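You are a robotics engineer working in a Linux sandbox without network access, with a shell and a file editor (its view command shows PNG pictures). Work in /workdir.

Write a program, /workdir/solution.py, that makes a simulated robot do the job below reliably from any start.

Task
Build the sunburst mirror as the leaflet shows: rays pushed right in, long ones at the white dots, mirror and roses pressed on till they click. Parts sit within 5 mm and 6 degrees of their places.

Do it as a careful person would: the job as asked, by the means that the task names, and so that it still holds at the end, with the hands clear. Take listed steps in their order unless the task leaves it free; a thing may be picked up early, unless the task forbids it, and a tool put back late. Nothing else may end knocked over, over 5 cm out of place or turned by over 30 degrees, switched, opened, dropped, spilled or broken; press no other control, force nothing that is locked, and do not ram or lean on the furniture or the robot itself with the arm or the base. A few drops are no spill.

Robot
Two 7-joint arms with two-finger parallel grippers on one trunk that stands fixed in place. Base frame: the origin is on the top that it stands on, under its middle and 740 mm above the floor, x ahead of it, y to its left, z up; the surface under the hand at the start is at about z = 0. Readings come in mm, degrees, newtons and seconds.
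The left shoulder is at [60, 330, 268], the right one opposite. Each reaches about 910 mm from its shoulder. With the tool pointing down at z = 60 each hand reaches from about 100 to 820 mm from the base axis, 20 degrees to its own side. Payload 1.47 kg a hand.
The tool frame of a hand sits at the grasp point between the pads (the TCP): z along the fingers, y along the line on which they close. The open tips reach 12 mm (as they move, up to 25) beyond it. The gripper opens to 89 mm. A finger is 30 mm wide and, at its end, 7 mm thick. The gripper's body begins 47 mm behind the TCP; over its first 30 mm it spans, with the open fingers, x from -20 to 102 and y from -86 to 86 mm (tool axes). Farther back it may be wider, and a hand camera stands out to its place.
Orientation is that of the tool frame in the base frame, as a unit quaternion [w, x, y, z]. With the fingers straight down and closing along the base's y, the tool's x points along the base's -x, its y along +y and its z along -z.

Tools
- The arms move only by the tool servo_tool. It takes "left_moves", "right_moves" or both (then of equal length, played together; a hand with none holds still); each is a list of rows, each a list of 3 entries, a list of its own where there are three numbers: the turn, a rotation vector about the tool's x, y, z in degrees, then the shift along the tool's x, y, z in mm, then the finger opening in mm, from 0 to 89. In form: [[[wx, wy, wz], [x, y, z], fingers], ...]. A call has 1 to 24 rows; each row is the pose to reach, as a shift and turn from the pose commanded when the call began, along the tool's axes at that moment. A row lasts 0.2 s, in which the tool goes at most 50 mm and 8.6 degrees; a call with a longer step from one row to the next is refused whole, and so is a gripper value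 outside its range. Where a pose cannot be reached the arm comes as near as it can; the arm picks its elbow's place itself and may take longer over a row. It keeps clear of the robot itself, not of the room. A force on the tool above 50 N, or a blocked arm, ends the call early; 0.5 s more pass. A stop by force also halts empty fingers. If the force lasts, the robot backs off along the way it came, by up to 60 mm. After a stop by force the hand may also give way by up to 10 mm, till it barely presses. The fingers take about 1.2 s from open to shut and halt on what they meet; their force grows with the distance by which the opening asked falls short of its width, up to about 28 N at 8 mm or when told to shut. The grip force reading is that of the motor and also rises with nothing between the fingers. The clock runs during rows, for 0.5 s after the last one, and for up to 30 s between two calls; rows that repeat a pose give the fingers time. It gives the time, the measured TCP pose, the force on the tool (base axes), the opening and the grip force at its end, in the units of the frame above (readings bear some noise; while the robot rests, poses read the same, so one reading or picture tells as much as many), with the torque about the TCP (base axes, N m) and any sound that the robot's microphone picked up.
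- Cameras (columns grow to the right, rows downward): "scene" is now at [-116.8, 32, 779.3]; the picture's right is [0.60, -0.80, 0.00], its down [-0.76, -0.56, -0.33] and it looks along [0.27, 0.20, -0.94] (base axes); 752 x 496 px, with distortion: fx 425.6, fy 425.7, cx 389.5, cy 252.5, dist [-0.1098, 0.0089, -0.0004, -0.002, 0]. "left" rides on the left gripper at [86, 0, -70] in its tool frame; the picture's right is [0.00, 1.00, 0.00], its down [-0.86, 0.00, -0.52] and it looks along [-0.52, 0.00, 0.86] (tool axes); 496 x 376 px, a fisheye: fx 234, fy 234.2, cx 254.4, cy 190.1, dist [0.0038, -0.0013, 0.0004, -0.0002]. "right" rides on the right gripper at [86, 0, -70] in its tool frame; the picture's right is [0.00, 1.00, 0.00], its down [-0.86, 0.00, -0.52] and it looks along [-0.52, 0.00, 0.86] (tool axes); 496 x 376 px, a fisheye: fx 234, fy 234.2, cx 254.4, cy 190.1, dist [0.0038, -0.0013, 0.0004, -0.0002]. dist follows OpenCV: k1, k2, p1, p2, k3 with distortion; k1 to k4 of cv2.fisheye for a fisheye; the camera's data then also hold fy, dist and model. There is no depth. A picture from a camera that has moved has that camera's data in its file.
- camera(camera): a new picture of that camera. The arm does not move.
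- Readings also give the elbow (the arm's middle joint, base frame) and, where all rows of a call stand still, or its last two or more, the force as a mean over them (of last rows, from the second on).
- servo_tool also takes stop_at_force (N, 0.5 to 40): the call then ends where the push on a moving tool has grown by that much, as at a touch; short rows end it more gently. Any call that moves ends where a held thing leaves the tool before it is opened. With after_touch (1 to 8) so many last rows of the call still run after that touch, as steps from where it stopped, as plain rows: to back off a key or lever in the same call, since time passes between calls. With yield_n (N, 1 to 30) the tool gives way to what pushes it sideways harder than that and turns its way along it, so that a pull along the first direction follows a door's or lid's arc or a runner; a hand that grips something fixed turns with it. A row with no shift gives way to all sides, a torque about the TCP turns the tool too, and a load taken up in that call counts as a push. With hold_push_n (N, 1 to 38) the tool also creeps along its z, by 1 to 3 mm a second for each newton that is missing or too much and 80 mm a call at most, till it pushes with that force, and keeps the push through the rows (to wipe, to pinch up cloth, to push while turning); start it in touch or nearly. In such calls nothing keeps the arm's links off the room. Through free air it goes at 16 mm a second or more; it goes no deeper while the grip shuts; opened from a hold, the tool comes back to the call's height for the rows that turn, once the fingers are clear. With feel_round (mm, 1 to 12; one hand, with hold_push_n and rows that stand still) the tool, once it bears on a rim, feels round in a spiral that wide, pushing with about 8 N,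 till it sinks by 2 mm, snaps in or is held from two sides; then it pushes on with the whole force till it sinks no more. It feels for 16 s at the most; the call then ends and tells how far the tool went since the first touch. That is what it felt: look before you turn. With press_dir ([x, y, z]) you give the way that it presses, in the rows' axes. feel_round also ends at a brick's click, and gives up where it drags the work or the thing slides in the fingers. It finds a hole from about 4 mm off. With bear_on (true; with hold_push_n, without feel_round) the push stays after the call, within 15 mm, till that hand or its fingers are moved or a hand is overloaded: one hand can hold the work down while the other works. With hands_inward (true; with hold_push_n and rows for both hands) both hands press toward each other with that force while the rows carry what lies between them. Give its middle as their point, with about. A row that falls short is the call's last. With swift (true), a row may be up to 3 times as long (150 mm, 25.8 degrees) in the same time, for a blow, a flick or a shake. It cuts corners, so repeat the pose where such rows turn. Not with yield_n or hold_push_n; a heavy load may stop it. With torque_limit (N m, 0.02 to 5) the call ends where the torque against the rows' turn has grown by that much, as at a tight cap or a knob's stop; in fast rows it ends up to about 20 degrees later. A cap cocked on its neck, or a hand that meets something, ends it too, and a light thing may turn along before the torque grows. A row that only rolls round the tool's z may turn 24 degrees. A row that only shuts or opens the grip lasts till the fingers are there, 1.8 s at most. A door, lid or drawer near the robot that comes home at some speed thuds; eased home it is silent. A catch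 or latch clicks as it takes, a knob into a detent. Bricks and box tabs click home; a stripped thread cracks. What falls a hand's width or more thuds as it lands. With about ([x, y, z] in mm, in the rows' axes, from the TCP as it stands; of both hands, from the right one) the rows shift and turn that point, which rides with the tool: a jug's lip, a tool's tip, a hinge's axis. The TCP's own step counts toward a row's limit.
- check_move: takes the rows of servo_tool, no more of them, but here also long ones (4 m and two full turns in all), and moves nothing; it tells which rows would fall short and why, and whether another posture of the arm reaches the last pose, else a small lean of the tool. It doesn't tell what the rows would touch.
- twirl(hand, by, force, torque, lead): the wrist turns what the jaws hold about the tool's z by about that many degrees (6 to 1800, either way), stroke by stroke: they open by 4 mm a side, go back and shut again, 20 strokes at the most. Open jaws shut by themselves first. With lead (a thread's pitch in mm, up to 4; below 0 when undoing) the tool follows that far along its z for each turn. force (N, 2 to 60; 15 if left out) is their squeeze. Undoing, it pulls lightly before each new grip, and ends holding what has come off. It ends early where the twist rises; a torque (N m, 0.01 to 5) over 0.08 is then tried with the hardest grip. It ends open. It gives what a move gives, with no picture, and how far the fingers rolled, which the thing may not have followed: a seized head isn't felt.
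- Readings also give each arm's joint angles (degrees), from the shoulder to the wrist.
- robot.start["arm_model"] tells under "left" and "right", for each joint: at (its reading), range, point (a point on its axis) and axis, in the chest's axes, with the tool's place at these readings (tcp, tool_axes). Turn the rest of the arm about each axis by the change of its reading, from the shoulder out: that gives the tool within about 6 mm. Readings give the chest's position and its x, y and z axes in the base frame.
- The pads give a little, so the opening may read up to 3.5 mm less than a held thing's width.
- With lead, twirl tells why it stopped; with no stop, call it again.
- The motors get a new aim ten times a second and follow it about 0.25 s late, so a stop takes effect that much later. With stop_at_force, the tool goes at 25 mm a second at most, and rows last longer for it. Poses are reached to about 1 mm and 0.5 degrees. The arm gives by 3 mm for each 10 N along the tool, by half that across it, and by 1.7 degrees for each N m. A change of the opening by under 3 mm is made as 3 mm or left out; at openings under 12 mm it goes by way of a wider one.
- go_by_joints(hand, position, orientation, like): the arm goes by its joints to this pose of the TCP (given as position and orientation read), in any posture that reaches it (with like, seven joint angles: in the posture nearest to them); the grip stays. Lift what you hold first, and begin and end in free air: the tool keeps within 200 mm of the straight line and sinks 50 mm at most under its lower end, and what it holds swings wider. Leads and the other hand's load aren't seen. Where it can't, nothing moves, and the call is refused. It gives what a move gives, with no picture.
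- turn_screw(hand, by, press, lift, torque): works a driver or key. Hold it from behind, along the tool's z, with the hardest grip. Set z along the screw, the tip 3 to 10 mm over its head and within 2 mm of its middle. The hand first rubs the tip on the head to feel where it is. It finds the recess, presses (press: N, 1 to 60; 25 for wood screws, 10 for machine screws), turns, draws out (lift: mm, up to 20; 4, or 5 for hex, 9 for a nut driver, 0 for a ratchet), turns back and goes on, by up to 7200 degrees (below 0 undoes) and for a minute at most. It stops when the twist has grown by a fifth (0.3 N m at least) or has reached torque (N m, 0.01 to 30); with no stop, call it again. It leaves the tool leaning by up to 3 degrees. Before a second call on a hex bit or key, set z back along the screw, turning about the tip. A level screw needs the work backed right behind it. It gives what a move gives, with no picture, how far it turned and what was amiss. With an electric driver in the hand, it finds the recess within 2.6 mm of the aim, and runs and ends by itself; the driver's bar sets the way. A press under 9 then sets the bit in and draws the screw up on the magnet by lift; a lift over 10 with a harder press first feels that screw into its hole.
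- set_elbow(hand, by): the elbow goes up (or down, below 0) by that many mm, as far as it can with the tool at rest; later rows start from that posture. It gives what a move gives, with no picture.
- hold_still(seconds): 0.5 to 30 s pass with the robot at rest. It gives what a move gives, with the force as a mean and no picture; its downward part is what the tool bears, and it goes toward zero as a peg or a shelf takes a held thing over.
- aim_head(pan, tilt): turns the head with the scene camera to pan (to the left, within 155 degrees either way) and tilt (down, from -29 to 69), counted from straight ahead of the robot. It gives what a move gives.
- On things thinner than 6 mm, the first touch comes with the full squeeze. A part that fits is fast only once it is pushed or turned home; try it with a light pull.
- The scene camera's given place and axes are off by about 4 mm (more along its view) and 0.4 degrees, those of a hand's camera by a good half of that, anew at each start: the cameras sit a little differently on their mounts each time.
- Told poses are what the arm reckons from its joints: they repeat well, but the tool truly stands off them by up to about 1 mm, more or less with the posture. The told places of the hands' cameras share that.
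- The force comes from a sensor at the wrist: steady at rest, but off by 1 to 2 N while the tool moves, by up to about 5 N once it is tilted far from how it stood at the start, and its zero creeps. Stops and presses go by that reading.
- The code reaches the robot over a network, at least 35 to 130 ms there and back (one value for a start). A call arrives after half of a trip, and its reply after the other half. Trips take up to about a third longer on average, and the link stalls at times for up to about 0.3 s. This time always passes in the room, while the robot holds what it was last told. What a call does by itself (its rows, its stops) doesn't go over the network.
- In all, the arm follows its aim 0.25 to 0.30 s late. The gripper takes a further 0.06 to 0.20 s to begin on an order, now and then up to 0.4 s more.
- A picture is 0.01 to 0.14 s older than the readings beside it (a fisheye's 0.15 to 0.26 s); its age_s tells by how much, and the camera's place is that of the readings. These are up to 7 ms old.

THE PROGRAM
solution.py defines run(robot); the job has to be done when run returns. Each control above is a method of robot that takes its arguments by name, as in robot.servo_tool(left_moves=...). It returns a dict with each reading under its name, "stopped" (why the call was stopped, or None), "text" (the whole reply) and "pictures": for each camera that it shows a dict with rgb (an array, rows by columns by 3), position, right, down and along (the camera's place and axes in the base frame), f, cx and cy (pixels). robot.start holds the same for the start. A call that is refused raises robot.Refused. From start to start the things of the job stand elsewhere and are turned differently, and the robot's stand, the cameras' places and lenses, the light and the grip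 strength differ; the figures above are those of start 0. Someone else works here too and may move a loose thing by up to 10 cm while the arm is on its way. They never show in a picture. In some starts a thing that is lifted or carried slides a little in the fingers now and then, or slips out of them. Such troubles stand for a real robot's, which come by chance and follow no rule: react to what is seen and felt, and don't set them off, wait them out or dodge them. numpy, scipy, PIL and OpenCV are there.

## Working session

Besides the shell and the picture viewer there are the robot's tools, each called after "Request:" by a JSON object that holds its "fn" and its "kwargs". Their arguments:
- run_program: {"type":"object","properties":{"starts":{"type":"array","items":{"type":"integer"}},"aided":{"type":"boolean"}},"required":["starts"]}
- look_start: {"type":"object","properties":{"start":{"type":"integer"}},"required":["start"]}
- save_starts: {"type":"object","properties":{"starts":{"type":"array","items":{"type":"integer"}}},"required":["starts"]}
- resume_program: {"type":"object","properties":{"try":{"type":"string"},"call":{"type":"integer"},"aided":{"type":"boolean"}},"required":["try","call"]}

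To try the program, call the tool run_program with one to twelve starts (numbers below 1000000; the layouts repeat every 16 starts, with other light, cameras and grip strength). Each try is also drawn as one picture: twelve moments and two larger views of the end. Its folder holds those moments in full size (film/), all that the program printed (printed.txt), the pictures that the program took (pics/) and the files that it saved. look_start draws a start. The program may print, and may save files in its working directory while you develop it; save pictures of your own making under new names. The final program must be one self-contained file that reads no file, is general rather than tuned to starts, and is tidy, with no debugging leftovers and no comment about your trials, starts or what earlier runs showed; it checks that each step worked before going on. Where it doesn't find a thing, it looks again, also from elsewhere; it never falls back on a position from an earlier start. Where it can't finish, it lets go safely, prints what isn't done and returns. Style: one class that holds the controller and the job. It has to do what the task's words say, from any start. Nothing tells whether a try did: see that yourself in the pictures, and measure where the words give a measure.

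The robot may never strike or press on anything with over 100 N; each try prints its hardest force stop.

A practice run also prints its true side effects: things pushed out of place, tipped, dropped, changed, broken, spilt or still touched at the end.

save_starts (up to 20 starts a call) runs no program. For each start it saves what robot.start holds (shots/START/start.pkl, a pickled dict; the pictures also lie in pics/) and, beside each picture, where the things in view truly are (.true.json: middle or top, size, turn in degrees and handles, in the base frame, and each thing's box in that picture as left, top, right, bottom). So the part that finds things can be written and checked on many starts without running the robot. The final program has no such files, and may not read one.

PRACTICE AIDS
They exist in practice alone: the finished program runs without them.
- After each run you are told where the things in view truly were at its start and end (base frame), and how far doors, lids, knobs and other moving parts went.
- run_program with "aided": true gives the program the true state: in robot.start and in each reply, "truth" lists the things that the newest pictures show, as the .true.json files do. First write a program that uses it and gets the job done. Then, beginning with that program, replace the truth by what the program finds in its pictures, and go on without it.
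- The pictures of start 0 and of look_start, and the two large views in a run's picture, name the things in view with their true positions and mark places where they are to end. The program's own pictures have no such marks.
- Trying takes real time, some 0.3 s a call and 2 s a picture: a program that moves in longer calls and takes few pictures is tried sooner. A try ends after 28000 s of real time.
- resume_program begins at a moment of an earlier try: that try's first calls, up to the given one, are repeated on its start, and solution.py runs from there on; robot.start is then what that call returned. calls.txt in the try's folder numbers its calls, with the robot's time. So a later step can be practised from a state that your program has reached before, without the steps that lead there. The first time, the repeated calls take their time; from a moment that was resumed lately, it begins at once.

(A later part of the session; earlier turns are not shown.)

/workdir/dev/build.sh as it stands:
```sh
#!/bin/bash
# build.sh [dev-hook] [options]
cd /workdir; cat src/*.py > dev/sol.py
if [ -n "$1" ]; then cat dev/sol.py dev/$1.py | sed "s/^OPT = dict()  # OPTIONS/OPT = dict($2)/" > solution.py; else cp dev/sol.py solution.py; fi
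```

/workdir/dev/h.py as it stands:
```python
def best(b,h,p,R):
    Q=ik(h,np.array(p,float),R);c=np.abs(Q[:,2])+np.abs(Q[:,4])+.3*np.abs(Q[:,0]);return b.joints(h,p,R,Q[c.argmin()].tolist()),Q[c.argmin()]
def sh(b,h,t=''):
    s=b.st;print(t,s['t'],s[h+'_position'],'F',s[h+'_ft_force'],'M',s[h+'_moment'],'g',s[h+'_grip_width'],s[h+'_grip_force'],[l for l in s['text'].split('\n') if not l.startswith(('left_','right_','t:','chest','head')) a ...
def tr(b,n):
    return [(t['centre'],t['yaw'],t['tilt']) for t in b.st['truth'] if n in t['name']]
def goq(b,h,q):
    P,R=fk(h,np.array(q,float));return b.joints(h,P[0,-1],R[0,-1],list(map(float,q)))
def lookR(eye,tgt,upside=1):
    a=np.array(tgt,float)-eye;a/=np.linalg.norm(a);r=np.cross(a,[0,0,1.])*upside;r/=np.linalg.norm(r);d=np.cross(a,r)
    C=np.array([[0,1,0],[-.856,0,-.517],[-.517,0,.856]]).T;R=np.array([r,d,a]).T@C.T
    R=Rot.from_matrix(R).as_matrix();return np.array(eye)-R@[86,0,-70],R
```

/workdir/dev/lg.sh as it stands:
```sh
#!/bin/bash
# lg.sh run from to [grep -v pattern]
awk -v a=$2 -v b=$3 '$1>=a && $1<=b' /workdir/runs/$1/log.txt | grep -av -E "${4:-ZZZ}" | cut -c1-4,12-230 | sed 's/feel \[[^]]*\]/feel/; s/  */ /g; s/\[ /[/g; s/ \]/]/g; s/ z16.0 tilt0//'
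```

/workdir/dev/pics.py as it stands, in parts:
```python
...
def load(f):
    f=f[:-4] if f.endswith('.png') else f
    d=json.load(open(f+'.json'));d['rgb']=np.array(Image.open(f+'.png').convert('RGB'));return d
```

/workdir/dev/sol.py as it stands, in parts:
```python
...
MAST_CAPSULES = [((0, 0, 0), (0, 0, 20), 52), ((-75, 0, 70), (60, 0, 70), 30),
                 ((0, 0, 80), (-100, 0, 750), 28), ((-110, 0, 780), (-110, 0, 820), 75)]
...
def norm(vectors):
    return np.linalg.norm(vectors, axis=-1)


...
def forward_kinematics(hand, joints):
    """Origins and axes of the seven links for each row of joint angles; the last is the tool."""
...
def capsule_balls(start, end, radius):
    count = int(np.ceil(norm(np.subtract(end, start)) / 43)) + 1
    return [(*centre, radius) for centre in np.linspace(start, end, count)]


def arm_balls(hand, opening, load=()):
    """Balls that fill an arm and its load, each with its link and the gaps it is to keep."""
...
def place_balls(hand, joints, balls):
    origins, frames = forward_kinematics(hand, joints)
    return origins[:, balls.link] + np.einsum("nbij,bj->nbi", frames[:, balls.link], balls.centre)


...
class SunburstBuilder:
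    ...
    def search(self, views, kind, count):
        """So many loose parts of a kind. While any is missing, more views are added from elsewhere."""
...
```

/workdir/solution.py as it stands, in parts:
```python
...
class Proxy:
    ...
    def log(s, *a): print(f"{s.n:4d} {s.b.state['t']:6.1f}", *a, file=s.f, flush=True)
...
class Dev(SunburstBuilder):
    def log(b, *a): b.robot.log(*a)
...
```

```bash
cd /workdir && dev/lg.sh 016_start13 0 1200 'feel|grip|posture|inhand|  hub|part |sits|REFUSED|touch|FIT' | cut -c1-150 | awk 'NR<=200' | sed 's/inspect.* \([^ ]* [^ ]*\)$/insp \1/' ; cat runs/016_start13/printed.txt | cut -c1-200
```

```text
 0 explore
 35 scene [78. 248. 0.] [358. 700.] [-67. 268. 0.] -180 [(array([-143.8, 822.8, 0.]), np.float64(59.223251132330944))] ['long', 'short'] llllllssssssm
 46 calib left [-0.86, -0.38, -0.64, -0.11, 0.05, 0.36]
 60 calib right [-1.99, -3.38, 6.08, -0.02, 0.08, 0.33]
 60 take hub right [294.3 154.9 0.] [45, 0, 0, 0] 3
 68 lay hub right [300. 180. 0.] 1
 74 take long left [296.8 -95.6 15.] [0, 0, 0, 0] 11
 127 inspect l0:-0.2(-0.3,11)
 127 take long left [337.3 -93.6 15.] [0, 0, 0, 0] 27
 166 insp l0:5.6(4.7,11) l60:16.6(17.6,11)
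 166 PUSH long 0 5.585462838271398
 189 insp l0:-0.2(-0.0,11) l60:17.7(17.2,11)
 189 PUSH long 60 17.711374554024182
 211 insp l0:0.9(-0.0,11) l60:-0.4(-0.1,11)
 211 take long right [255.3 -97.6 15.] [0, 0, 0, 0] 15
 261 insp l60:0.1(0.5,11) l120:10.0(12.3,11)
 261 PUSH long 120 9.990630415089406
 287 insp l60:0.1(0.5,11) l120:2.2(2.1,11)
 287 take long right [215.1 -99.6 15.] [0, 0, 0, 0] 18
 331 insp l120:2.7(2.1,11) l180:0.6(0.6,11)
 331 PUSH long 120 2.7370111408494533
 360 insp l120:-0.1(-0.2,11) l180:1.1(-0.0,11)
 360 take long right [173.5 -101.5 15.] [0, 0, 0, 0] 25
 401 insp l180:1.3(0.6,11) l240:0.9(1.2,11)
 401 take long left [133.1 -101.6 15.] [0, 0, 20, 0] 31
 442 insp l240:2.6(1.8,11) l300:-1.9(0.9,5)
 442 PUSH long 240 2.5985916229307104
 462 insp l240:-0.4(-0.4,11) l300:-3.1(1.9,5)
 477 insp l240:-0.4(-0.4,11) l300:-3.2(1.9,5)
 477 take short left [141.3 585.3 15.] [0, 0, -10, 0] 29
 518 insp l300:-3.2(1.9,5) s30:-0.2(1.3,10)
 518 take short left [178.1 602.8 15.] [0, 0, 0, 0] 20
 561 insp s30:0.3(1.3,10) s90:0.9(1.2,11)
 561 take short left [214.5 619. 15.] [0, 0, 0, 0] 15
 602 insp s90:0.7(1.2,11) s150:EMPTY(21.8,
 602 PUSH long 120 8.991693749592123
 634 insp s30:-1.0(0.7,10) s150:20.0(21.8,6)
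 634 PUSH long 180 11.277492237844658
 661 insp s90:-0.1(1.4,11) s150:21.0(23.2,6)
 661 PUSH long 120 2.8259084763393885
 690 insp s30:-1.0(0.6,10) s90:0.9(1.6,11)
 690 explore
 731 insp s90:0.7(1.6,11) s1
 793 scene [78.7 242.2 0.] [356.6 701.4] [-63. 285.7 0.] 181 [(array([-168.8, 824.3, 0.]), np.float64(55.0)), (array([-123.8, 828.6, 0.]), np.float64(
 793 explore
 831 insp s90:0.9(1.6,11) 
 893 scene [78.8 241. 0.] [356.3 701.8] [-63. 285.3 0.] 181 [(array([-141.4, 830.6, 0.]), np.float64(55.0))] ['long', 'short'] ssssmrrr
 893 explore
 931 insp s90:0.8(1.6,11) s
 934 !! go_by_joints stopped (left hand): the force on the tool passed its limit at 53 N (the readings are from after the stop); th []
 934 explore
 972 insp s90:0.7(1.6,11) 
1005 !! go_by_joints stopped (left hand): the force on the tool passed its limit at 51 N (the readings are from after the stop); th []
1005 explore
1043 insp s30:-0.2(0.6,10) s90:EMPTY(1.6,1
1105 scene [80. 244. 0.] [356. 700.] [-61. 270. 0.] -179 [(array([-165.3, 815. , 0.]), np.float64(55.0)), (array([-125.6, 826.8, 0.]), np.float64(55.0
1105 take long right [427.7 141.1 15.] [0, 0, 0, 0] 5
Looking again: a part (long) was not found.
Looking again: a part (long) was not found.
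Looking again: a part (long) was not found.
Looking again: the left arm did not get there.
Looking again: the left arm did not get there.
Not fitted: long at 120 degrees, long at 300 degrees, short at 90 degrees, short at 150 degrees, short at 210 degrees, short at 270 degrees, short at 330 degrees, mirror at 0 degrees, rose at 0 degree
calls 1112 real 2560 cpu 127
```

```bash
cd /workdir && ls dev; for r in 002_start3 003_start13 004_start13 005_start13 006_start13 007_start4 009_start5; do echo "== $r $(wc -l < runs/$r/printed.txt) $(wc -l < runs/$r/calls.txt)"; grep -a -i -E 'heard|click|snap' runs/$r/printed.txt | cut -c1-200 | head -5; done; cat shots/0/*.true.json 2>/dev/null | head -c 1500; ls shots | head -30; ls shots/0 shots/0/pics
```

```text
base.py
build.sh
cam.py
data.py
e1.py
e10.py
e2.py
e3.py
e4.py
e5.py
e6.py
e7.py
e8.py
e9.py
ed.py
geo.py
h.py
hook.py
kin.py
lg.sh
mock.py
mont.py
pics.py
sol.py
t1.py
t2.py
t3.py
t4.py
t_close.py
t_kin.py
t_peg.py
t_self.py
t_survey.py
truth.pkl
worlds.pkl
x1.py
== 002_start3 156 29
== 003_start13 42 40
== 004_start13 69 87
== 005_start13 54 109
== 006_start13 54 141
== 007_start4 33 43
== 009_start5 106 96
10.0 25.8 [231.0, -132.0, 47.7] F [-4.1, 9.9, 24.3] M [0.24, 0.11, 0.0] g 57.6 26.2 ['heard: snap']
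19.0 82.1 [236.4, -179.0, 48.9] F [-1.6, 4.0, 8.8] M [0.03, 0.04, -0.02] g 32.5 26.7 ['heard: snap']
0
1
10
11
12
13
14
15
2
3
4
5
6
7
8
9
shots/0:
pics
start.pkl

shots/0/pics:
000_left.json
000_left.png
000_left.true.json
000_right.json
000_right.png
000_right.true.json
000_scene.json
000_scene.png
000_scene.true.json
```

View /workdir/start0/pics/000_scene.png

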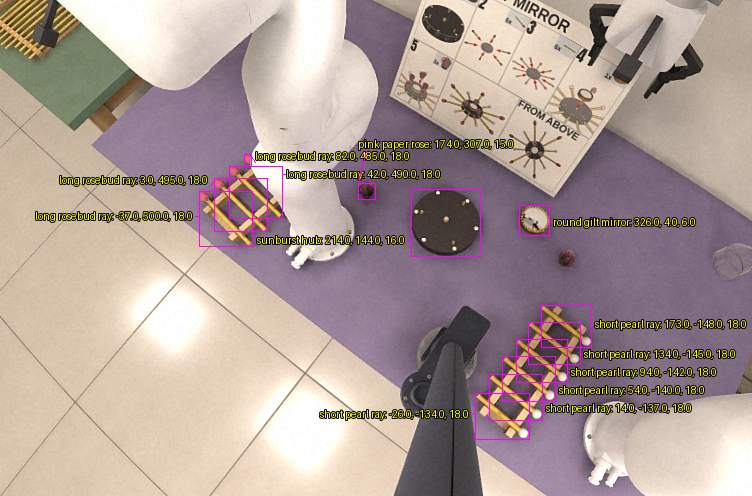

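```bash
cd /workdir && wc -l dev/e*.py dev/base.py dev/h.py; for r in 003_start13 004_start13 005_start13 006_start13; do echo "== $r"; cut -c1-175 runs/$r/printed.txt | tail -n 28; done | head -125
```

```text
   23 dev/e1.py
   19 dev/e10.py
   25 dev/e2.py
   15 dev/e3.py
   14 dev/e4.py
   23 dev/e5.py
   28 dev/e6.py
   30 dev/e7.py
   18 dev/e8.py
   14 dev/e9.py
   13 dev/ed.py
   42 dev/base.py
   12 dev/h.py
  276 total
== 003_start13
right_grip_width: 88.8
right_grip_force: 0.1
right_joint angles: [21.8, -14.4, 5.8, 136.7, 1.7, 57.7, 114.3]
right_elbow: [36.9, -333.0, 565.0]
chest position: [0.1, 0.1, 268.1]
chest axes: [[1.0, 0.0, 0.0], [0.0, 1.0, 0.0], [0.0, 0.0, 1.0]]
head pan, tilt: [34.7, 65.1]
[ 15.75945452 -43.89756422  -2.71564333 166.34683816  -2.23137188
  57.53824573 105.        ] [15.3, -44.2, -2.1, 166.5, -1.9, 57.5, 104.9] 8.6
STOP stopped in row 16 (left hand): the force on the tool changed by as much as was asked; the commanded pose now lies on the row's line, as far along as the tool got
touch89 14.6 [295.1, 274.9, 12.3] F [-0.1, -0.2, -0.1] M [0.03, -0.01, 0.01] g 88.8 0.1 ["stopped in row 16 (left hand): the force on the tool changed by as much as was asked;
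STOP stopped in row 10 (left hand): the force on the tool changed by as much as was asked; the commanded pose now lies on the row's line, as far along as the tool got
touch40 20.5 [294.6, 275.1, 24.3] F [0.1, -0.4, 0.1] M [0.05, 0.0, 0.01] g 39.2 0.1 ["stopped in row 10 (left hand): the force on the tool changed by as much as was asked; the
STOP stopped in row 10 (left hand): the force on the tool changed by as much as was asked; the commanded pose now lies on the row's line, as far along as the tool got
touch8 26.0 [295.0, 275.1, 25.0] F [-0.5, -0.6, 1.2] M [0.05, -0.03, 0.01] g 8.8 0.0 ["stopped in row 10 (left hand): the force on the tool changed by as much as was asked; th
STOP stopped in row 10 (left hand): the force on the tool changed by as much as was asked; the commanded pose now lies on the row's line, as far along as the tool got
touch0 31.4 [295.2, 275.1, 24.2] F [-0.1, -0.2, 0.8] M [0.04, 0.0, 0.01] g 0.0 20.9 ["stopped in row 10 (left hand): the force on the tool changed by as much as was asked; the
STOP stopped in row 6 (left hand): the force on the tool changed by as much as was asked; the commanded pose now lies on the row's line, as far along as the tool got
hubtop 39.5 [295.1, 154.4, 47.5] F [0.0, -0.7, 0.6] M [0.11, 0.0, 0.01] g 30.0 0.1 ["stopped in row 6 (left hand): the force on the tool changed by as much as was asked; the c
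grip 41.8 [295.1, 156.0, 50.2] F [-0.4, -0.5, -0.1] M [0.05, -0.05, 0.0] g 10.0 25.7 []
lift 43.7 [295.0, 155.6, 65.6] F [-0.3, -0.6, -1.3] M [0.08, -0.04, 0.0] g 10.0 26.0 []
 45.3 [294.9, 155.7, 65.5] F [-0.2, -0.4, -1.6] M [0.06, -0.03, 0.0] g 10.0 26.1 []
[([295.0, 155.0, 32.0], 66.0, 0)]
down 47.3 [294.9, 155.4, 50.0] F [0.0, -0.1, -0.8] M [0.05, 0.01, 0.01] g 10.0 25.9 []
[([295.0, 155.0, 16.0], 66.0, 0)]
grip 54.8 [341.8, -92.9, 35.8] F [0.1, 0.0, 0.5] M [0.02, 0.0, 0.0] g 8.0 25.8 []
lift 56.8 [341.2, -92.7, 88.1] F [0.1, -0.1, 0.5] M [0.02, 0.01, 0.0] g 8.0 25.6 []
[([341.0, -93.0, 70.0], -88.0, 1), ([302.0, -95.0, 18.0], -88.0, 0), ([262.0, -96.0, 18.0], -88.0, 0), ([222.0, -97.0, 18.0], -88.0, 0), ([182.0, -99.0, 18.0], -88.0, 0), ([14
== 004_start13
[([286.0, 167.0, 16.0], 66.0, 0)] ([364.0, 60.0, 12.0], -54.0, 1) [-1.3, 1.0, 1.0]
11 85.5 [363.0, 61.5, 29.8] F [0.5, -1.6, 3.4] M [0.21, 0.11, 0.01] g 8.0 25.8 []
[([286.0, 167.0, 16.0], 66.0, 0)] ([363.0, 61.0, 12.0], -54.0, 1) [-1.1, 1.1, 0.5]
12 86.4 [362.9, 62.2, 29.6] F [0.6, -1.6, 3.6] M [0.2, 0.12, 0.02] g 8.0 25.7 []
[([286.0, 167.0, 16.0], 66.0, 0)] ([363.0, 62.0, 12.0], -54.0, 1) [-1.2, 1.3, 0.6]
13 87.2 [361.6, 62.8, 29.6] F [0.8, -1.4, 3.4] M [0.19, 0.13, 0.01] g 8.0 26.2 []
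[([286.0, 167.0, 16.0], 66.0, 0)] ([362.0, 63.0, 12.0], -54.0, 1) [-1.2, 1.1, 0.1]
14 88.1 [361.3, 63.7, 29.7] F [0.9, -1.6, 3.8] M [0.2, 0.15, 0.01] g 8.0 26.2 []
[([286.0, 167.0, 16.0], 66.0, 0)] ([361.0, 64.0, 12.0], -54.0, 1) [-0.6, 1.0, 0.1]
15 88.9 [360.6, 64.8, 29.8] F [1.0, -1.2, 3.4] M [0.17, 0.14, 0.0] g 8.0 26.1 []
[([286.0, 167.0, 16.0], 66.0, 0)] ([361.0, 65.0, 12.0], -54.0, 1) [-0.6, 0.5, 0.0]
16 89.8 [359.9, 65.9, 29.5] F [1.0, -1.3, 3.5] M [0.16, 0.15, 0.01] g 8.0 26.1 []
[([286.0, 167.0, 16.0], 66.0, 0)] ([360.0, 66.0, 12.0], -54.0, 1) [-1.0, 0.9, 0.1]
17 90.6 [359.1, 66.5, 29.8] F [1.4, -0.7, 2.9] M [0.16, 0.11, -0.04] g 8.0 25.0 []
[([286.0, 167.0, 16.0], 66.0, 0)] ([359.0, 66.0, 12.0], -54.0, 1) [-1.0, 0.8, 0.1]
18 91.5 [359.2, 66.6, 29.8] F [1.4, -2.6, 3.9] M [0.17, 0.14, 0.02] g 8.0 26.0 []
[([286.0, 167.0, 16.0], 66.0, 0)] ([359.0, 66.0, 12.0], -54.0, 1) [-0.8, 1.0, 0.1]
19 92.3 [359.2, 66.7, 29.8] F [2.0, -3.9, 4.3] M [0.17, 0.17, 0.05] g 8.0 25.8 []
[([286.0, 167.0, 16.0], 66.0, 0)] ([359.0, 66.0, 12.0], -54.0, 1) [-1.0, 1.0, 0.2]
20 93.2 [359.1, 67.0, 29.8] F [2.4, -4.6, 4.5] M [0.14, 0.15, 0.07] g 8.0 25.4 []
[([286.0, 167.0, 16.0], 66.0, 0)] ([359.0, 66.0, 12.0], -54.0, 1) [-1.1, 1.6, 0.1]
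21 94.0 [358.9, 67.2, 29.9] F [3.0, -6.0, 4.9] M [0.16, 0.17, 0.08] g 8.0 26.2 []
[([285.0, 167.0, 16.0], 66.0, 0)] ([359.0, 67.0, 12.0], -54.0, 1) [-1.6, 2.8, 0.7]
22 94.9 [358.9, 67.4, 29.9] F [3.1, -6.4, 5.1] M [0.17, 0.17, 0.09] g 8.0 25.9 []
[([285.0, 167.0, 16.0], 66.0, 0)] ([359.0, 67.0, 12.0], -54.0, 1) [-1.8, 3.1, 1.0]
23 95.7 [358.7, 67.7, 29.9] F [3.5, -7.4, 5.5] M [0.15, 0.18, 0.11] g 8.0 25.8 []
[([285.0, 168.0, 16.0], 66.0, 0)] ([359.0, 67.0, 12.0], -54.0, 1) [-2.3, 3.6, 1.2]
[([286.0, 166.0, 16.0], 66.0, 0)] ([360.0, 65.0, 11.0], -54.0, 1)
== 005_start13
    ([285.0, 168.0, 16.0], 66.0, 0) ([359.0, 67.0, 11.0], -54.0, 1) 125.2 [-8.9, 8.6, 20.2]
13 106.6 [358.3, 68.7, 28.8] F [12.3, -22.4, 7.5] M [-0.16, -0.07, 0.24] g 8.0 26.0 []
    ([285.0, 168.0, 16.0], 66.0, 0) ([359.0, 68.0, 11.0], -54.0, 1) 124.4 [-8.5, 9.7, 20.9]
14 107.6 [358.1, 69.0, 28.8] F [12.8, -23.4, 7.9] M [-0.23, -0.08, 0.26] g 8.0 26.0 []
    ([285.0, 169.0, 16.0], 66.0, 0) ([358.0, 68.0, 11.0], -54.0, 1) 124.6 [-8.9, 10.8, 21.3]
15 108.7 [357.9, 69.5, 28.8] F [13.1, -24.4, 8.3] M [-0.26, -0.12, 0.28] g 8.0 25.9 []
    ([285.0, 169.0, 16.0], 66.0, 0) ([358.0, 69.0, 11.0], -54.0, 1) 123.8 [-9.1, 11.5, 21.7]
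0 110.3 [357.8, 69.9, 28.7] F [11.7, -20.8, 7.3] M [-0.32, -0.15, 0.21] g 8.0 25.8 []
    ([285.0, 169.0, 16.0], 66.0, 0) ([358.0, 69.0, 11.0], -54.0, 1) 123.8 [-9.4, 12.1, 21.7]
1 111.5 [357.8, 69.8, 28.7] F [10.1, -16.6, 5.8] M [-0.35, -0.23, 0.14] g 8.0 26.0 []
    ([285.0, 169.0, 16.0], 66.0, 0) ([358.0, 69.0, 11.0], -54.0, 1) 123.8 [-9.0, 12.0, 21.4]
2 112.8 [357.8, 69.7, 28.7] F [8.4, -12.6, 4.6] M [-0.4, -0.28, 0.06] g 8.0 25.9 []
    ([285.0, 169.0, 16.0], 66.0, 0) ([358.0, 69.0, 11.0], -54.0, 1) 123.8 [-9.1, 11.9, 21.4]
3 114.0 [357.7, 69.7, 28.7] F [7.0, -8.4, 3.4] M [-0.43, -0.29, 0.01] g 8.0 26.3 []
    ([285.0, 169.0, 16.0], 66.0, 0) ([358.0, 69.0, 11.0], -54.0, 1) 123.8 [-9.3, 12.1, 21.5]
4 115.3 [357.6, 69.5, 28.8] F [5.2, -4.6, 2.2] M [-0.41, -0.33, -0.07] g 8.0 26.2 []
    ([285.0, 169.0, 16.0], 66.0, 0) ([358.0, 69.0, 11.0], -54.0, 1) 123.8 [-9.1, 12.1, 21.6]
5 116.5 [357.9, 68.8, 28.9] F [4.4, -2.5, 1.4] M [-0.39, -0.32, -0.11] g 8.0 25.7 []
    ([285.0, 169.0, 16.0], 66.0, 0) ([358.0, 68.0, 11.0], -54.0, 2) 124.6 [-8.6, 10.6, 20.8]
6 117.8 [358.6, 67.6, 29.0] F [2.1, -1.1, 0.9] M [-0.4, -0.32, -0.03] g 8.0 26.0 []
    ([286.0, 168.0, 16.0], 66.0, 0) ([359.0, 67.0, 11.0], -54.0, 2) 124.6 [-7.4, 7.9, 19.1]
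7 119.0 [359.7, 65.9, 28.9] F [0.8, 0.6, 0.1] M [-0.35, -0.29, -0.07] g 8.0 25.7 []
    ([287.0, 166.0, 16.0], 66.0, 0) ([360.0, 65.0, 11.0], -54.0, 1) 124.6 [-5.5, 4.6, 16.9]
8 120.3 [360.8, 64.6, 29.3] F [-0.6, 2.6, -0.6] M [-0.32, -0.25, -0.07] g 8.0 26.2 []
    ([288.0, 165.0, 16.0], 66.0, 0) ([361.0, 64.0, 11.0], -54.0, 1) 124.6 [-3.4, 1.8, 15.0]
9 121.6 [362.7, 62.0, 28.9] F [-1.5, 1.9, 1.4] M [-0.27, -0.23, 0.0] g 8.0 25.6 []
    ([288.0, 165.0, 16.0], 66.0, 0) ([363.0, 62.0, 11.0], -54.0, 1) 127.4 [-2.9, 0.9, 14.5]
    ([288.0, 165.0, 16.0], 66.0, 0) ([364.0, 61.0, 11.0], -54.0, 1) 128.8 [0.1, -0.6, -0.1]
== 006_start13
[1.36e+02 1.00e-01 3.12e+01] [135.8  -0.4  30.6] [ 0.   0.2 -0.1] [0. 0. 0.] (([295.0, 155.0, 16.0], 66.0, 0), ([375.0, 45.0, 13.0], -54.0, 1), np.float64(136.0)) []
[1.375e+02 1.000e-01 3.120e+01] [137.5  -0.4  30.6] [-0.2  0.1  0.2] [-0.01 -0.02  0.  ] (([295.0, 155.0, 16.0], 66.0, 0), ([376.0, 43.0, 13.0], -54.0, 1), np.float64(138.2)) 
[139.    0.2  31.3] [138.5  -0.5  30.5] [-0.1  0.2  0. ] [-0.02 -0.01  0.  ] (([295.0, 155.0, 16.0], 66.0, 0), ([376.0, 42.0, 13.0], -54.0, 1), np.float64(139.0)) []
[140.5   0.2  31.3] [140.5  -0.6  31.3] [ 0.   0.  -0.4] [ 0.02 -0.04  0.  ] (([295.0, 155.0, 16.0], 66.0, 0), ([377.0, 41.0, 13.0], -54.0, 1), np.float64(140.4)) []
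[142.    0.2  31.2] [141.4  -0.4  31.1] [ 0.2 -0.1  0. ] [0.02 0.01 0.  ] (([295.0, 155.0, 16.0], 66.0, 0), ([378.0, 40.0, 13.0], -54.0, 1), np.float64(141.8)) []
[143.5   0.2  31.2] [143.3  -0.6  30.9] [-0.1 -0.2  0. ] [ 0.02 -0.02  0.01] (([295.0, 155.0, 16.0], 66.0, 0), ([379.0, 39.0, 13.0], -54.0, 1), np.float64(143.2)) []
[1.45e+02 1.00e-01 3.12e+01] [144.9  -0.5  31. ] [ 0.1 -0.1  0. ] [0.02 0.01 0.  ] (([295.0, 155.0, 16.0], 66.0, 0), ([380.0, 37.0, 13.0], -54.0, 1), np.float64(145.4)) []
[1.44e+02 1.00e-01 3.12e+01] [143.7  -0.6  30.9] [ 0.1 -0.1  0. ] [0.01 0.   0.01] (([295.0, 155.0, 16.0], 66.0, 0), ([379.0, 38.0, 13.0], -54.0, 1), np.float64(144.0)) []
[1.40e+02 1.00e-01 3.12e+01] [139.9  -0.4  30.7] [0.1 0.  0. ] [0.   0.02 0.01] (([295.0, 155.0, 16.0], 66.0, 0), ([377.0, 42.0, 13.0], -54.0, 1), np.float64(139.6)) []
[1.36e+02 1.00e-01 3.12e+01] [135.6  -0.3  30.5] [ 0.2 -0.1 -0.1] [0.02 0.04 0.  ] (([295.0, 155.0, 16.0], 66.0, 0), ([375.0, 45.0, 13.0], -54.0, 1), np.float64(136.0)) []
[1.32e+02 1.00e-01 3.11e+01] [131.6  -0.3  30.5] [-0.1 -0.   0.1] [0.   0.02 0.01] (([295.0, 155.0, 16.0], 66.0, 0), ([372.0, 48.0, 13.0], -54.0, 1), np.float64(131.8)) []
[1.28e+02 1.00e-01 3.12e+01] [128.2  -0.5  30.5] [-0.   0.3  0.2] [-0.04  0.01  0.01] (([295.0, 155.0, 16.0], 66.0, 0), ([370.0, 51.0, 13.0], -54.0, 1), np.float64(128.2)) []
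[124.    0.2  31.2] [124.6  -0.4  30.5] [1.2 0.3 0.2] [-0.   -0.02 -0.02] (([295.0, 155.0, 16.0], 66.0, 0), ([368.0, 54.0, 13.0], -54.0, 1), np.float64(124.6)) []
[120.    0.2  31.3] [122.6  -0.2  31. ] [ 4.8 -0.4 -0.3] [ 0.01 -0.13  0.02] (([294.0, 156.0, 16.0], 66.0, 0), ([367.0, 55.0, 13.0], -54.0, 1), np.float64(124.6)) []
(([295.0, 155.0, 16.0], 66.0, 0), ([368.0, 54.0, 11.0], -54.0, 1), np.float64(124.6))
(([289.0, 163.0, 16.0], 66.0, 0), ([368.0, 54.0, 11.0], -54.0, 1), np.float64(134.6))
(([283.0, 172.0, 16.0], 66.0, 0), ([368.0, 54.0, 11.0], -54.0, 3), np.float64(145.4))
(([278.0, 180.0, 16.0], 66.0, 0), ([367.0, 53.0, 7.0], -54.0, 9), np.float64(155.1))
(([277.0, 179.0, 16.0], 93.0, 0), ([367.0, 53.0, 7.0], -54.0, 9), np.float64(154.8))
(([277.0, 179.0, 16.0], 110.0, 0), ([367.0, 53.0, 7.0], -54.0, 9), np.float64(154.8))
(([277.0, 179.0, 56.0], 110.0, 0), ([367.0, 53.0, 7.0], -54.0, 9), np.float64(154.8))
 168.6 [277.1, 179.2, 87.1] F [-0.3, -0.4, -1.6] M [0.06, -0.05, -0.01] g 10.0 25.8 []
20 (([266.0, 179.0, 158.0], 109.0, 20), ([367.0, 53.0, 7.0], -54.0, 9), np.float64(161.5))
40 (([258.0, 180.0, 163.0], 106.0, 40), ([367.0, 53.0, 7.0], -54.0, 9), np.float64(167.4))
-20 (([288.0, 179.0, 157.0], 109.0, 20), ([367.0, 53.0, 7.0], -54.0, 9), np.float64(148.7))
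STOP stopped in row 2 (left hand): the arm was blocked (upper arm on something outside); the commanded pose is now the measured one
-40 (([288.0, 180.0, 156.0], 110.0, 22), ([367.0, 53.0, 7.0], -54.0, 9), np.float64(149.6))
-60 (([289.0, 182.0, 156.0], 110.0, 23), ([367.0, 53.0, 7.0], -54.0, 9), np.float64(150.7))
```

```bash
cd /workdir && for r in "138 166" "228 261" "574 602"; do dev/lg.sh 016_start13 $r 'posture|REFUSED' | cut -c1-130; echo; done
```

```text
 139 inhand long [0.7 0.6 0.2] tilt 0 w 8.0 26.0
 142 hub [299.3 178.2] 50.31 moved 0.9 n5 sc0.998 mf0.21 err [-0.7 -0.8] 0.3
 142 sits long 0 True [81.8 -0. 17.6] [2. 0. 0.]
 144 feel [0.5 0.4 0.2] [0.7, 0.08, 0.54]
 145 feel [0.4 0.3 0.1] [0.71, -0.01, 0.47]
 146 feel [0.5 0.5 -0.1] [0.82, -0.04, 0.71]
 147 feel [0.7 0.4 0.] [0.41, 0.25, -0.92]
 147 touch 0.19
 148 inhand long [-1.4 0.6 0.2] tilt 20 w 8.0 25.9
 149 feel [0.6 -0.4 -0.5] [0.91, 0.12, 0.02]
 151 grip 7.11 8.0 0.7
 153 grip 7.0 8.0 0.5
 155 grip 6.87 8.0 4.6
 157 grip 7.15 8.0 1.1
 158 feel [0.5 0.2 0.1] [-0.2, 0.06, 0.12]
 159 feel [0. -0.3 -0.1] [0.39, -0.07, -0.08]
 160 feel [0.8 -0.3 -0.4] [0.42, 0.03, 0.21]
 161 feel [0.7 0.1 -0.3] [0.29, -0.04, 0.41]
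 166 hub [305.1 162.1] 51.03 moved 17.9 n6 sc1.002 mf0.15 err [-0.9 -0.9] 0.0
 166 inspect l0:5.6(4.7,11) l60:16.6(17.6,11)
 166 PUSH long 0 5.585462838271398

 228 feel [-0. 0.5 -0.1] [-0.2, -0.26, -0.48]
 229 feel [-0.3 0.5 0.1] [-0.43, -0.22, -0.99]
 229 touch 0.07
 231 feel [0.2 0.2 -0.1] [-1.06, -0.26, -0.59]
 233 grip 7.95 8.0 0.8
 235 grip 7.85 8.0 0.2
 237 grip 7.69 8.0 0.1
 239 grip 7.52 8.0 0.5
 241 grip 7.39 8.0 0.2
 243 grip 7.23 8.0 0.6
 245 grip 7.11 8.0 0.4
 247 grip 6.97 8.0 18.4
 249 grip 7.47 8.0 0.1
 251 grip 7.3 8.0 0.1
 252 feel [-0.4 0.7 0.1] [-0.39, -0.21, -0.42]
 253 feel [-0.2 0.1 0.1] [-0.25, -0.33, -0.52]
 254 feel [-0.2 -0. -0.] [-0.52, -0.34, -0.7]
 255 feel [-0.1 0.6 -0.1] [-0.51, -0.28, -0.59]
 261 hub [305.8 161.] 50.85 moved 1.5 n6 sc1.002 mf0.24 err [-0.2 0.] -0.2
 261 inspect l0:0.9(0.8,11) l60:0.1(0.5,11) l120:10.0(12.3,11)
 261 PUSH long 120 9.990630415089406

 574 feel [0.6 -0.4 0.6] [-0.46, 0.07, 0.4]
 575 feel [0.7 -0.3 0.5] [-0.45, 0.13, 0.27]
 576 feel [0.6 -0.4 0.4] [-0.38, -0.25, -0.02]
 576 touch 0.39
 578 feel [-0.1 -0. -0.1] [-0.34, 0.16, 0.48]
 580 grip 7.34 8.0 1.2
 581 feel [-0.1 -0.6 -0.3] [-1.38, -0.03, 0.12]
 582 feel [0.5 -0.1 0.2] [-0.83, 0.03, 0.32]
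 583 feel [0.1 -0.2 0.3] [-0.56, 0.43, -0.04]
 584 feel [0.1 0. 0.1] [-1.04, 0.09, 0.28]
 591 hub [316.6 165.7] 51.39 moved 13.8 n6 sc1.002 mf0.30 err [-0.4 0.7] -0.6
 593 hub [316.4 165.] 51.63 moved 1.0 n6 sc1.003 mf0.20 err [-0.6 0.] -0.4
 595 hub [317.3 165.1] 51.54 moved 1.0 n5 sc1.002 mf0.13 err [0.3 0.1] -0.5
 602 hub [316.5 164.5] 51.68 moved 1.1 n6 sc1.002 mf0.31 err [-0.5 -0.5] -0.3
 602 inspect l0:-0.5(0.5,11) l60:0.7(1.0,11) l120:9.0(10.6,11) l180:12.0(10.3,11) l240:-0.2(-0.4,11) s30:-1.0(0.9,10) s90:0.7(1.2,
 602 PUSH long 120 8.991693749592123
```

```bash
cd /workdir && cat dev/mock.py | head -70; grep -a -h REFUSED runs/01[2-6]*/log.txt | sed 's/\[.*//' | cut -c13- | sort | uniq -c; head -c 900 runs/016_start0/calls.txt; dev/lg.sh 016_start0 0 12
```

```text
"""Offline run of the planning with perfect kinematics and no vision."""
import sys,time,pickle,copy,collections;sys.path.insert(0,'/workdir/dev')
from sol import *
np.set_printoptions(precision=0,suppress=True,linewidth=200)
W=pickle.load(open('/workdir/dev/worlds.pkl','rb'))
class Rob:
    class Refused(Exception):pass
    def __init__(s): s.q={h:PARKED.copy() for h in HANDS};s.g={h:89 for h in HANDS};s.n=0;s.b=None;s.worst=np.full(6,999.);s.top=0;s.start=s.rep()
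    def rep(s):
        d=dict(text='',stopped=None);s.n+=1
        for h in HANDS:
            o,f=forward_kinematics(h,s.q[h]);d[h+'_position']=o[0,-1];d[h+'_orientation']=np.roll(Rotation.from_matrix(f[0,-1]).as_quat(),1);d[h+'_joint angles']=s.q[h].copy()
            d[h+'_grip_width']=s.g[h] if s.g[h] else KIT[s.b.kind].width;d[h+'_ft_force']=np.zeros(3)
            if s.b and s.b.held and s.b.held.hand==h: s.top=max(s.top,o[0,-1,2])
        return d
    def go_by_joints(s,hand,position,orientation,like): s.q[hand]=np.array(like);return s.rep()
    def servo_tool(s,**k):
        h='left' if 'left_moves' in k else 'right';rows=k[h+'_moves'];assert len(rows)<=24
        o,f=forward_kinematics(h,s.q[h]);o,f=o[0,-1],f[0,-1];last=np.zeros(3)
        for w,x,g in rows:
            assert norm(np.array(x)-last)<=50;last=np.array(x)
            s.q[h]=follow(h,s.q[h][None],o+f@x,f@Rotation.from_rotvec(w,degrees=True).as_matrix())[0];s.g[h]=g
        s.worst=np.minimum(s.worst,s.b.clearances(h,s.q[h][None],arm_balls(h,max(g,10)))[0])
        return s.rep()
class M(SunburstBuilder):
    kind='hub'
    def explore(b):
        if b.scene: b.cnt['trouble']+=1;return
        t,l,ta,p=copy.deepcopy(W[b.s]);b.hub=p[0];b.loose=p[1:];b.scene=Record(table=t,leaflet=l,tall=ta,racks=find_racks(t,b.loose))
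        for x in b.loose:
            if x.kind in RAYS:x.at[2]=18
        b.first=b.slabs()
    def look(b,c): return None
    def see_hub(b,v): return 0
    def see_part(b,v,p): b.kind=p.kind;return 0
    def sits_well(b,v): return True
    def calibrate(b,h): b.mounts[h]=0
    def inspect(b,places):
        for p in places: p.home=p.filled
    def touch_down(b,h,e): return 0
    def pass_on(b,p,t): b.cnt['pass_'+p.kind]+=1;return super().pass_on(p,t)
    def choose_site(b):
        t=time.time();r=super().choose_site();b.ts=time.time()-t;return r
    def fetch(b,parts,goals):
        g=super().fetch(parts,goals);b.log.append(f"{g.hand[0]}{g.cost:.0f}");return g
def draw(b):
    t=b.scene.table;S=0.42;im=np.full((int(800*S),int(1500*S),3),255,np.uint8)
    P=lambda p:(int((750-(p[1]-t.centre[1]))*S),int((400-(p[0]-t.centre[0]))*S))
    cv2.rectangle(im,P(t.centre[:2]-t.half),P(t.centre[:2]+t.half),(240,215,225),-1);l=b.scene.leaflet
    cv2.fillPoly(im,[np.array([P(l.foot+turn(2,l.yaw)@(x,y,0)) for x,y in((0,-218),(0,218),(210,218),(210,-218))])],(200,200,200))
    for c,r in b.scene.tall: cv2.circle(im,P(c),int(r*S),(255,160,0),2)
    for sl,col in((b.first,(170,170,170)),(b.slabs(),(0,0,200)),(b.fixed_slabs(),(0,0,0))):
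        for a,e,r,_ in sl: cv2.line(im,P(a),P(e),col,max(1,int(2*r*S)))
    cv2.putText(im,str(b.s),(5,25),0,0.9,(0,120,0),2);return im
if __name__=='__main__':
  for s in map(int,sys.argv[1:] or range(16)):
    r=Rob();b=M(r);r.b=b;b.s=s;b.cnt=collections.Counter();b.log=[];b.ts=0;t=time.time()
    import sol;sol.PATIENCE=4
    b.build()
    print(s,b.site and (b.site.at[:2],b.site.yaw,round(b.site.cost)),dict(b.cnt),' '.join(b.log),'calls',r.n,'worst',r.worst,'top',round(r.top),'t',round(b.ts),round(time.time()-t),flush=True)
    cv2.imwrite(f'/tmp/w{s}.png',draw(b))
     47 REFUSED go_by_joints it found no way there; nothing moved 
1 1.4 s servo_tool
2 4.1 s go_by_joints
3 5.4 s servo_tool
4 7.2 s go_by_joints
5 8.1 s servo_tool
6 9.1 s go_by_joints
7 10.0 s servo_tool
8 12.6 s go_by_joints
9 14.7 s go_by_joints
10 16.7 s go_by_joints
11 16.8 s camera
12 18.6 s go_by_joints
13 18.7 s camera
14 21.2 s go_by_joints
15 21.3 s camera
16 23.1 s go_by_joints
17 23.2 s camera
18 24.9 s go_by_joints
19 25.0 s camera
20 28.0 s go_by_joints
21 30.1 s go_by_joints
22 31.8 s go_by_joints
23 31.9 s camera
24 33.8 s go_by_joints
25 33.9 s camera
26 36.4 s go_by_joints
27 36.5 s camera
28 38.2 s go_by_joints
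29 38.3 s camera
30 40.9 s go_by_joints
31 41.1 s camera
32 43.2 s go_by_joints
33 46.1 s go_by_joints
34 48.5 s aim_head
35 48.6 s camera
36 50.6 s aim_head
37 50.8 s camera
38 52.8 s aim_head
39 52.9 s camera
40 68.1 s go_by_joints
41 70.9 s go_by_joints
42 71.0 s camera
43 73.8 s go_by_joints
44 73.9 s camera
45 77.1 s go_ 0 explore
 4 !! go_by_joints stopped (right hand): the force on the tool passed its limit at 50 N (the readings are from after the stop); t []
 4 !! posture [-27.1 4.7 3.4 82.8 -0.9 92.5 -68.8] [-2.3, 6.3, 3.9, 80.7, -1.0, 91.2, -95.0]
 4 explore
 8 !! posture [-45.2 0.9 2.5 87.8 -0.6 90.8 -46.5] [-23.7, 1.1, -19.1, 87.7, -0.2, 90.9, -46.7]
```

```bash
cd /workdir && python3 - <<'E'
import pickle,numpy as np
np.set_printoptions(precision=0,suppress=True,linewidth=200)
R=pickle.load(open('runs/016_start0/replies.pkl','rb'))
for n,name,o in R[:9]:
    print(n,name,*[np.array(o[k]) for k in('left_position','right_position','right_joint angles','right_ft_force')],o['stopped'] and o['stopped'][:300])
for s in range(16):
    d=pickle.load(open(f'shots/{s}/start.pkl','rb'))
    print(s,*[np.array(d[k]) for k in('left_position','left_joint angles','right_position','right_joint angles')])
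E
ls runs/016_start0/film | head -20; ls runs/016_start0/pics | head
```

```text
1 servo_tool [ 68. 730. 400.] [462.  22. 294.] [  36.   11.    6.   92.   -1.   76. -138.] [-0.  0.  0.] None
2 go_by_joints [ 60. 776. 395.] [462.  22. 294.] [  36.   11.    6.   92.   -1.   76. -138.] [0. 0. 0.] None
3 servo_tool [ 60. 775. 395.] [462.  22. 399.] [  36.   14.    7.   71.   -2.   95. -138.] [-1.  0. -1.] None
4 go_by_joints [ 60. 775. 395.] [ 566. -322.  405.] [ -2.   6.   4.  81.  -1.  91. -95.] [ 0. -3. -0.] stopped (right hand): the force on the tool passed its limit at 50 N (the readings are from after the stop); the commanded pose is now the measured one
5 servo_tool [ 61. 776. 400.] [ 565. -309.  406.] [ -1.   7.   4.  79.  -1.  92. -94.] [-2.  0. -0.] None
6 go_by_joints [ 60. 775. 395.] [ 565. -309.  406.] [ -1.   7.   4.  79.  -1.  92. -95.] [-2.  0. -1.] None
7 servo_tool [ 60. 775. 395.] [ 564. -297.  401.] [ -0.   7.   5.  81.  -1.  92. -93.] [0. 0. 0.] None
8 go_by_joints [ 60. 775. 395.] [ 409. -654.  399.] [-24.   1. -19.  88.  -0.  91. -47.] [-0.  0.  0.] None
9 go_by_joints [ 60. 775. 395.] [  61. -775.  395.] [-82.  -5.  -7.  95.  -1.  90.   1.] [0. 0. 0.] None
0 [ 68. 730. 274.] [-87. -15.  -1. 125.  -0.  70.  92.] [462.  22. 294.] [  36.   11.    6.   93.   -1.   76. -138.]
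1 [457. -74. 261.] [  42.   18.    5.   89.   -2.   74. -134.] [  68. -730.  319.] [-86. -15.  -3. 118.  -1.  78.  92.]
2 [387. -60. 302.] [  45.    6.    6.   98.   -1.   76. -130.] [  68. -730.  285.] [-80. -15.  -8. 123.  -2.  72.  93.]
3 [463.  -0. 306.] [  25.    8.   16.   94.   -2.   78. -139.] [  69. -730.  334.] [-84. -15.  -4. 115.  -1.  80.  92.]
4 [ 68. 730. 335.] [-86. -15.  -2. 115.  -1.  80.  92.] [463.  15. 321.] [  31.   10.   11.   89.   -2.   81. -138.]
5 [459. -58. 222.] [  35.   17.   10.   96.   -3.   67. -134.] [  79. -730.  314.] [-86. -15.  -1. 119.  -0.  77.  93.]
6 [ 68. 731. 349.] [-87. -15.  -2. 113.  -0.  82.  92.] [386.  65. 322.] [  46.    6.    5.   94.   -0.   80. -129.]
7 [463. -16. 278.] [  25.   11.   17.   96.   -3.   74. -137.] [  68. -730.  295.] [-87. -15.  -1. 122.  -0.  74.  92.]
8 [ 68. 731. 352.] [-87. -15.  -2. 112.  -0.  83.  92.] [390.  42. 325.] [  44.    4.    5.   97.   -0.   80. -131.]
9 [458. -64. 260.] [  33.   17.   14.   90.   -4.   73. -132.] [  69. -730.  340.] [-88. -15.  -1. 114.  -0.  81.  91.]
10 [460. -49. 222.] [  37.   16.    7.   98.   -2.   66. -135.] [  68. -731.  343.] [-84. -15.  -4. 114.  -1.  81.  92.]
11 [457. -72. 260.] [  42.   18.    4.   89.   -1.   73. -134.] [  68. -730.  332.] [-87. -15.  -2. 116.  -0.  79.  92.]
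12 [389. -42. 294.] [  37.    3.   11.  102.   -1.   74. -131.] [  86. -730.  345.] [-84. -15.  -2. 113.  -0.  82.  94.]
13 [ 68. 730. 289.] [-87. -15.  -2. 122.  -0.  73.  92.] [463.  22. 281.] [  32.   11.   10.   94.   -2.   74. -137.]
14 [ 68. 730. 352.] [-87. -15.  -2. 112.  -0.  83.  91.] [463.   7. 266.] [  30.   10.   11.   99.   -2.   71. -139.]
15 [456. -81. 249.] [  43.   19.    4.   89.   -1.   72. -133.] [  68. -730.  297.] [-87. -15.  -1. 121.  -0.  74.  92.]
00_0s.png
01_36s.png
02_80s.png
03_119s.png
04_190s.png
05_268s.png
06_414s.png
07_509s.png
08_612s.png
09_649s.png
10_764s.png
11_793s.png
000_left.json
000_left.png
000_right.json
000_right.png
000_scene.json
000_scene.png
013_left.json
013_left.png
016_left.json
016_left.png
```

```bash
cd /workdir && dev/build.sh && cat > dev/t_ref.py <<'E'
import sys,re,glob;sys.path.insert(0,'/workdir/dev')
from sol import *
np.set_printoptions(precision=0,suppress=True,linewidth=200)
def info(h,q):
    b=arm_balls(h,10);c=place_balls(h,q,b);o,f=forward_kinematics(h,q);p=o[:,-1]
    mast=np.array([x for cp in MAST_CAPSULES for x in capsule_balls(*cp)])
    d=(norm(c[:,b.link<=4]-p[:,None])-b.radius[b.link<=4]).min();m=(norm(mast[:,:3]-p[:,None])-mast[:,3]).min()
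    return p[0],round(d),round(m)
for f in sys.argv[1:]:
    last=None;hand='right';what=''
    for l in open(f+'/log.txt',errors='ignore'):
        m=re.search(r' (take|lay) (\w+) (\w+)',l)
        if m: hand=m[3];what=m[1]+m[2]
        if 'inspect' in l or 'PUSH' in l or 'explore' in l or 'touch' in l: what='none'
        if 'inhand' in l: what+='*' if what[-1]!='*' else ''
        if 'REFUSED' in l:
            a,b=re.findall(r'\[([^\]]*)\]',l);g=np.array([float(x) for x in a.split(',')]);s=np.array([float(x) for x in b.split()])
            same=last is not None and np.allclose(last,s,atol=1);last=s
            if same: print('      again ->',info(hand,g)[1:],info(hand,np.linspace(s,g,20))[1:],end='');continue
            print('\n',f[5:],l[:4],hand[0],what,s,*info(hand,s),'->',g,*info(hand,g),'path',info(hand,np.linspace(s,g,20))[1:],end='')
E
python3 dev/t_ref.py runs/01[2-6]* | sed 's/  */ /g; s/\. / /g' | cut -c1-330
```

```text
Traceback (most recent call last):
  File "/workdir/dev/t_ref.py", line 11, in <module>
    for l in open(f+'/log.txt',errors='ignore'):
             ~~~~^^^^^^^^^^^^^^^^^^^^^^^^^^^^^^
FileNotFoundError: [Errno 2] No such file or directory: 'runs/012_start13/log.txt'
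```

```bash
cd /workdir && python3 dev/t_ref.py runs/016* | sed 's/  */ /g; s/\. / /g' | cut -c1-300
```

```text
 016_start0 95 l takelong* [-11 -23 -54 156 111 -43 41.] [ 23 644 127.] 231 601 -> [ 10 -13 -54 145 48 -2 51.] [394 714 209.] 231 771 path (231, 601) again -> (231, 817) (231, 601) again -> (231, 726) (231, 601) again -> (231, 690) (231, 601)
 016_start0 229 l takelong* [-47 6 -22 143 102 -34 -72.] [ 6 749 144.] 231 707 -> [-53 5 -7 138 51 5 -29.] [282 805 148.] 231 809 path (231, 707) again -> (231, 803) (231, 707) again -> (231, 807) (231, 707) again -> (231, 718) (231, 707)
 016_start0 234 l takelong* [-49 2 -24 147 96 -31 -70.] [-19 750 156.] 231 710 -> [-54 2 -9 140 48 6 -28.] [265 805 155.] 231 805 path (231, 710)
 016_start0 236 l laylong [-49 -1 -24 146 100 -33 -74.] [-14 743 166.] 231 706 -> [-89 1 -3 138 4 40 -76.] [ 53 748 103.] 231 703 path (231, 703) again -> (231, 702) (231, 702)
 016_start0 239 l laylong [-43 4 -18 147 100 -30 -84.] [ 68 738 128.] 231 697 -> [-89 1 -3 138 4 40 -76.] [ 53 748 103.] 231 703 path (231, 697) again -> (231, 714) (231, 697)
 016_start0 242 l laylong [-45 10 -23 139 78 -12 -87.] [125 830 128.] 231 794 -> [-89 1 -3 138 4 40 -76.] [ 53 748 103.] 231 703 path (231, 703)
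 016_start0 345 l takelong* [ -29 -35 -46 162 147 -50 -144.] [ 46 488 109.] 111 446 -> [-43 -1 -35 142 83 8 -15.] [129 816 152.] 231 785 path (111, 446) again -> (231, 692) (111, 446)
 016_start0 348 l takelong* [ -22 -4 -45 156 142 -62 -115.] [-36 484 151.] 134 451 -> [-39 2 -18 142 70 -9 -19.] [240 805 165.] 231 800 path (134, 451) again -> (231, 771) (134, 451) again -> (231, 801) (134, 451)
 016_start0 353 l laylong [ -18 -11 -51 155 82 -19 -127.] [ 82 747 132.] 231 708 -> [ -8 -18 -64 153 23 25 -142.] [245 681 112.] 231 677 path (231, 677)
 016_start0 444 l takelong* [ -21 -32 -42 161 151 -48 -135.] [ 86 484 109.] 109 448 -> [-22 6 -24 142 91 -9 8.] [291 737 115.] 231 744 path (109, 448) again -> (231, 715) (109, 448) again -> (231, 684) (109, 448) again -> (231, 711) (109, 448)
 016_start0 449 l takelong* [-17 -19 -26 156 108 -19 -49.] [234 661 153.] 231 659 -> [-17 -6 -8 150 66 10 36.] [456 539 135.] 231 642 path (231, 642)
 016_start0 451 l laylong [-14 -23 -29 155 113 -23 -55.] [231 655 162.] 231 653 -> [-47 -6 -51 150 42 13 -45.] [ -4 771 116.] 231 725 path (231, 653) again -> (231, 648) (231, 648)
 016_start0 454 l laylong [-14 -4 -21 148 112 -22 -59.] [275 662 131.] 231 669 -> [-73 4 -16 136 4 39 -43.] [ 69 765 103.] 231 720 path (231, 669)
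 016_start0 456 l laylong [-11 -2 -17 146 107 -13 -55.] [363 631 128.] 231 672 -> [-73 4 -16 136 4 39 -43.] [ 69 765 103.] 231 720 path (231, 672) again -> (231, 743) (231, 672)
 016_start11 58 r layhub [ 9 -20 -39 156 98 -29 -99.] [ 287 -640 160.] 231 655 -> [ -44 -10 -32 155 45 -9 -100.] [ 104 -789 163.] 231 757 path (231, 655)
 016_start11 60 r layhub [ 10 -17 -37 155 95 -25 -94.] [ 320 -627 156.] 231 654 -> [-32 -3 -43 141 53 11 -86.] [ 175 -827 176.] 231 808 path (231, 654) again -> (231, 804) (231, 654) again -> (231, 719) (231, 654) again -> (231, 768) (231, 654)
 016_start11 65 r layhub [ 11 -20 -37 154 100 -27 -101.] [ 315 -622 166.] 231 649 -> [-40 -2 -18 146 75 -4 -84.] [ 223 -775 148.] 231 765 path (231, 649) again -> (231, 712) (231, 649)
 016_start11 68 r layhub [-27 -4 -25 156 50 -20 -67.] [ 245 -748 153.] 231 745 -> [-95 7 -6 126 1 46 -71.] [ -28 -788 124.] 231 743 path (231, 743) again -> (231, 744) (231, 744) again -> (231, 740) (231, 740)
 016_start13 533 l takeshort* [ 56 8 -70 161 105 -48 -156.] [205 615 159.] 231 608 -> [ 125 -23 -77 142 149 -48 -149.] [272 187 117.] 208 257 path (207, 257) again -> (217, 290) (217, 290) again -> (231, 277) (231, 277)
 016_start13 537 l takeshort* [ 62 1 -64 159 101 -40 -148.] [308 554 125.] 231 579 -> [ 125 -23 -77 142 149 -48 -149.] [272 187 117.] 208 257 path (208, 257)
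 016_start3 325 r takelong* [ 15 62 86 111 -65 77 -153.] [140 180 109.] 231 171 -> [-61 -31 45 141 24 66 -76.] [ 399 -394 204.] 231 507 path (231, 165) again -> (203, 304) (203, 169)
```

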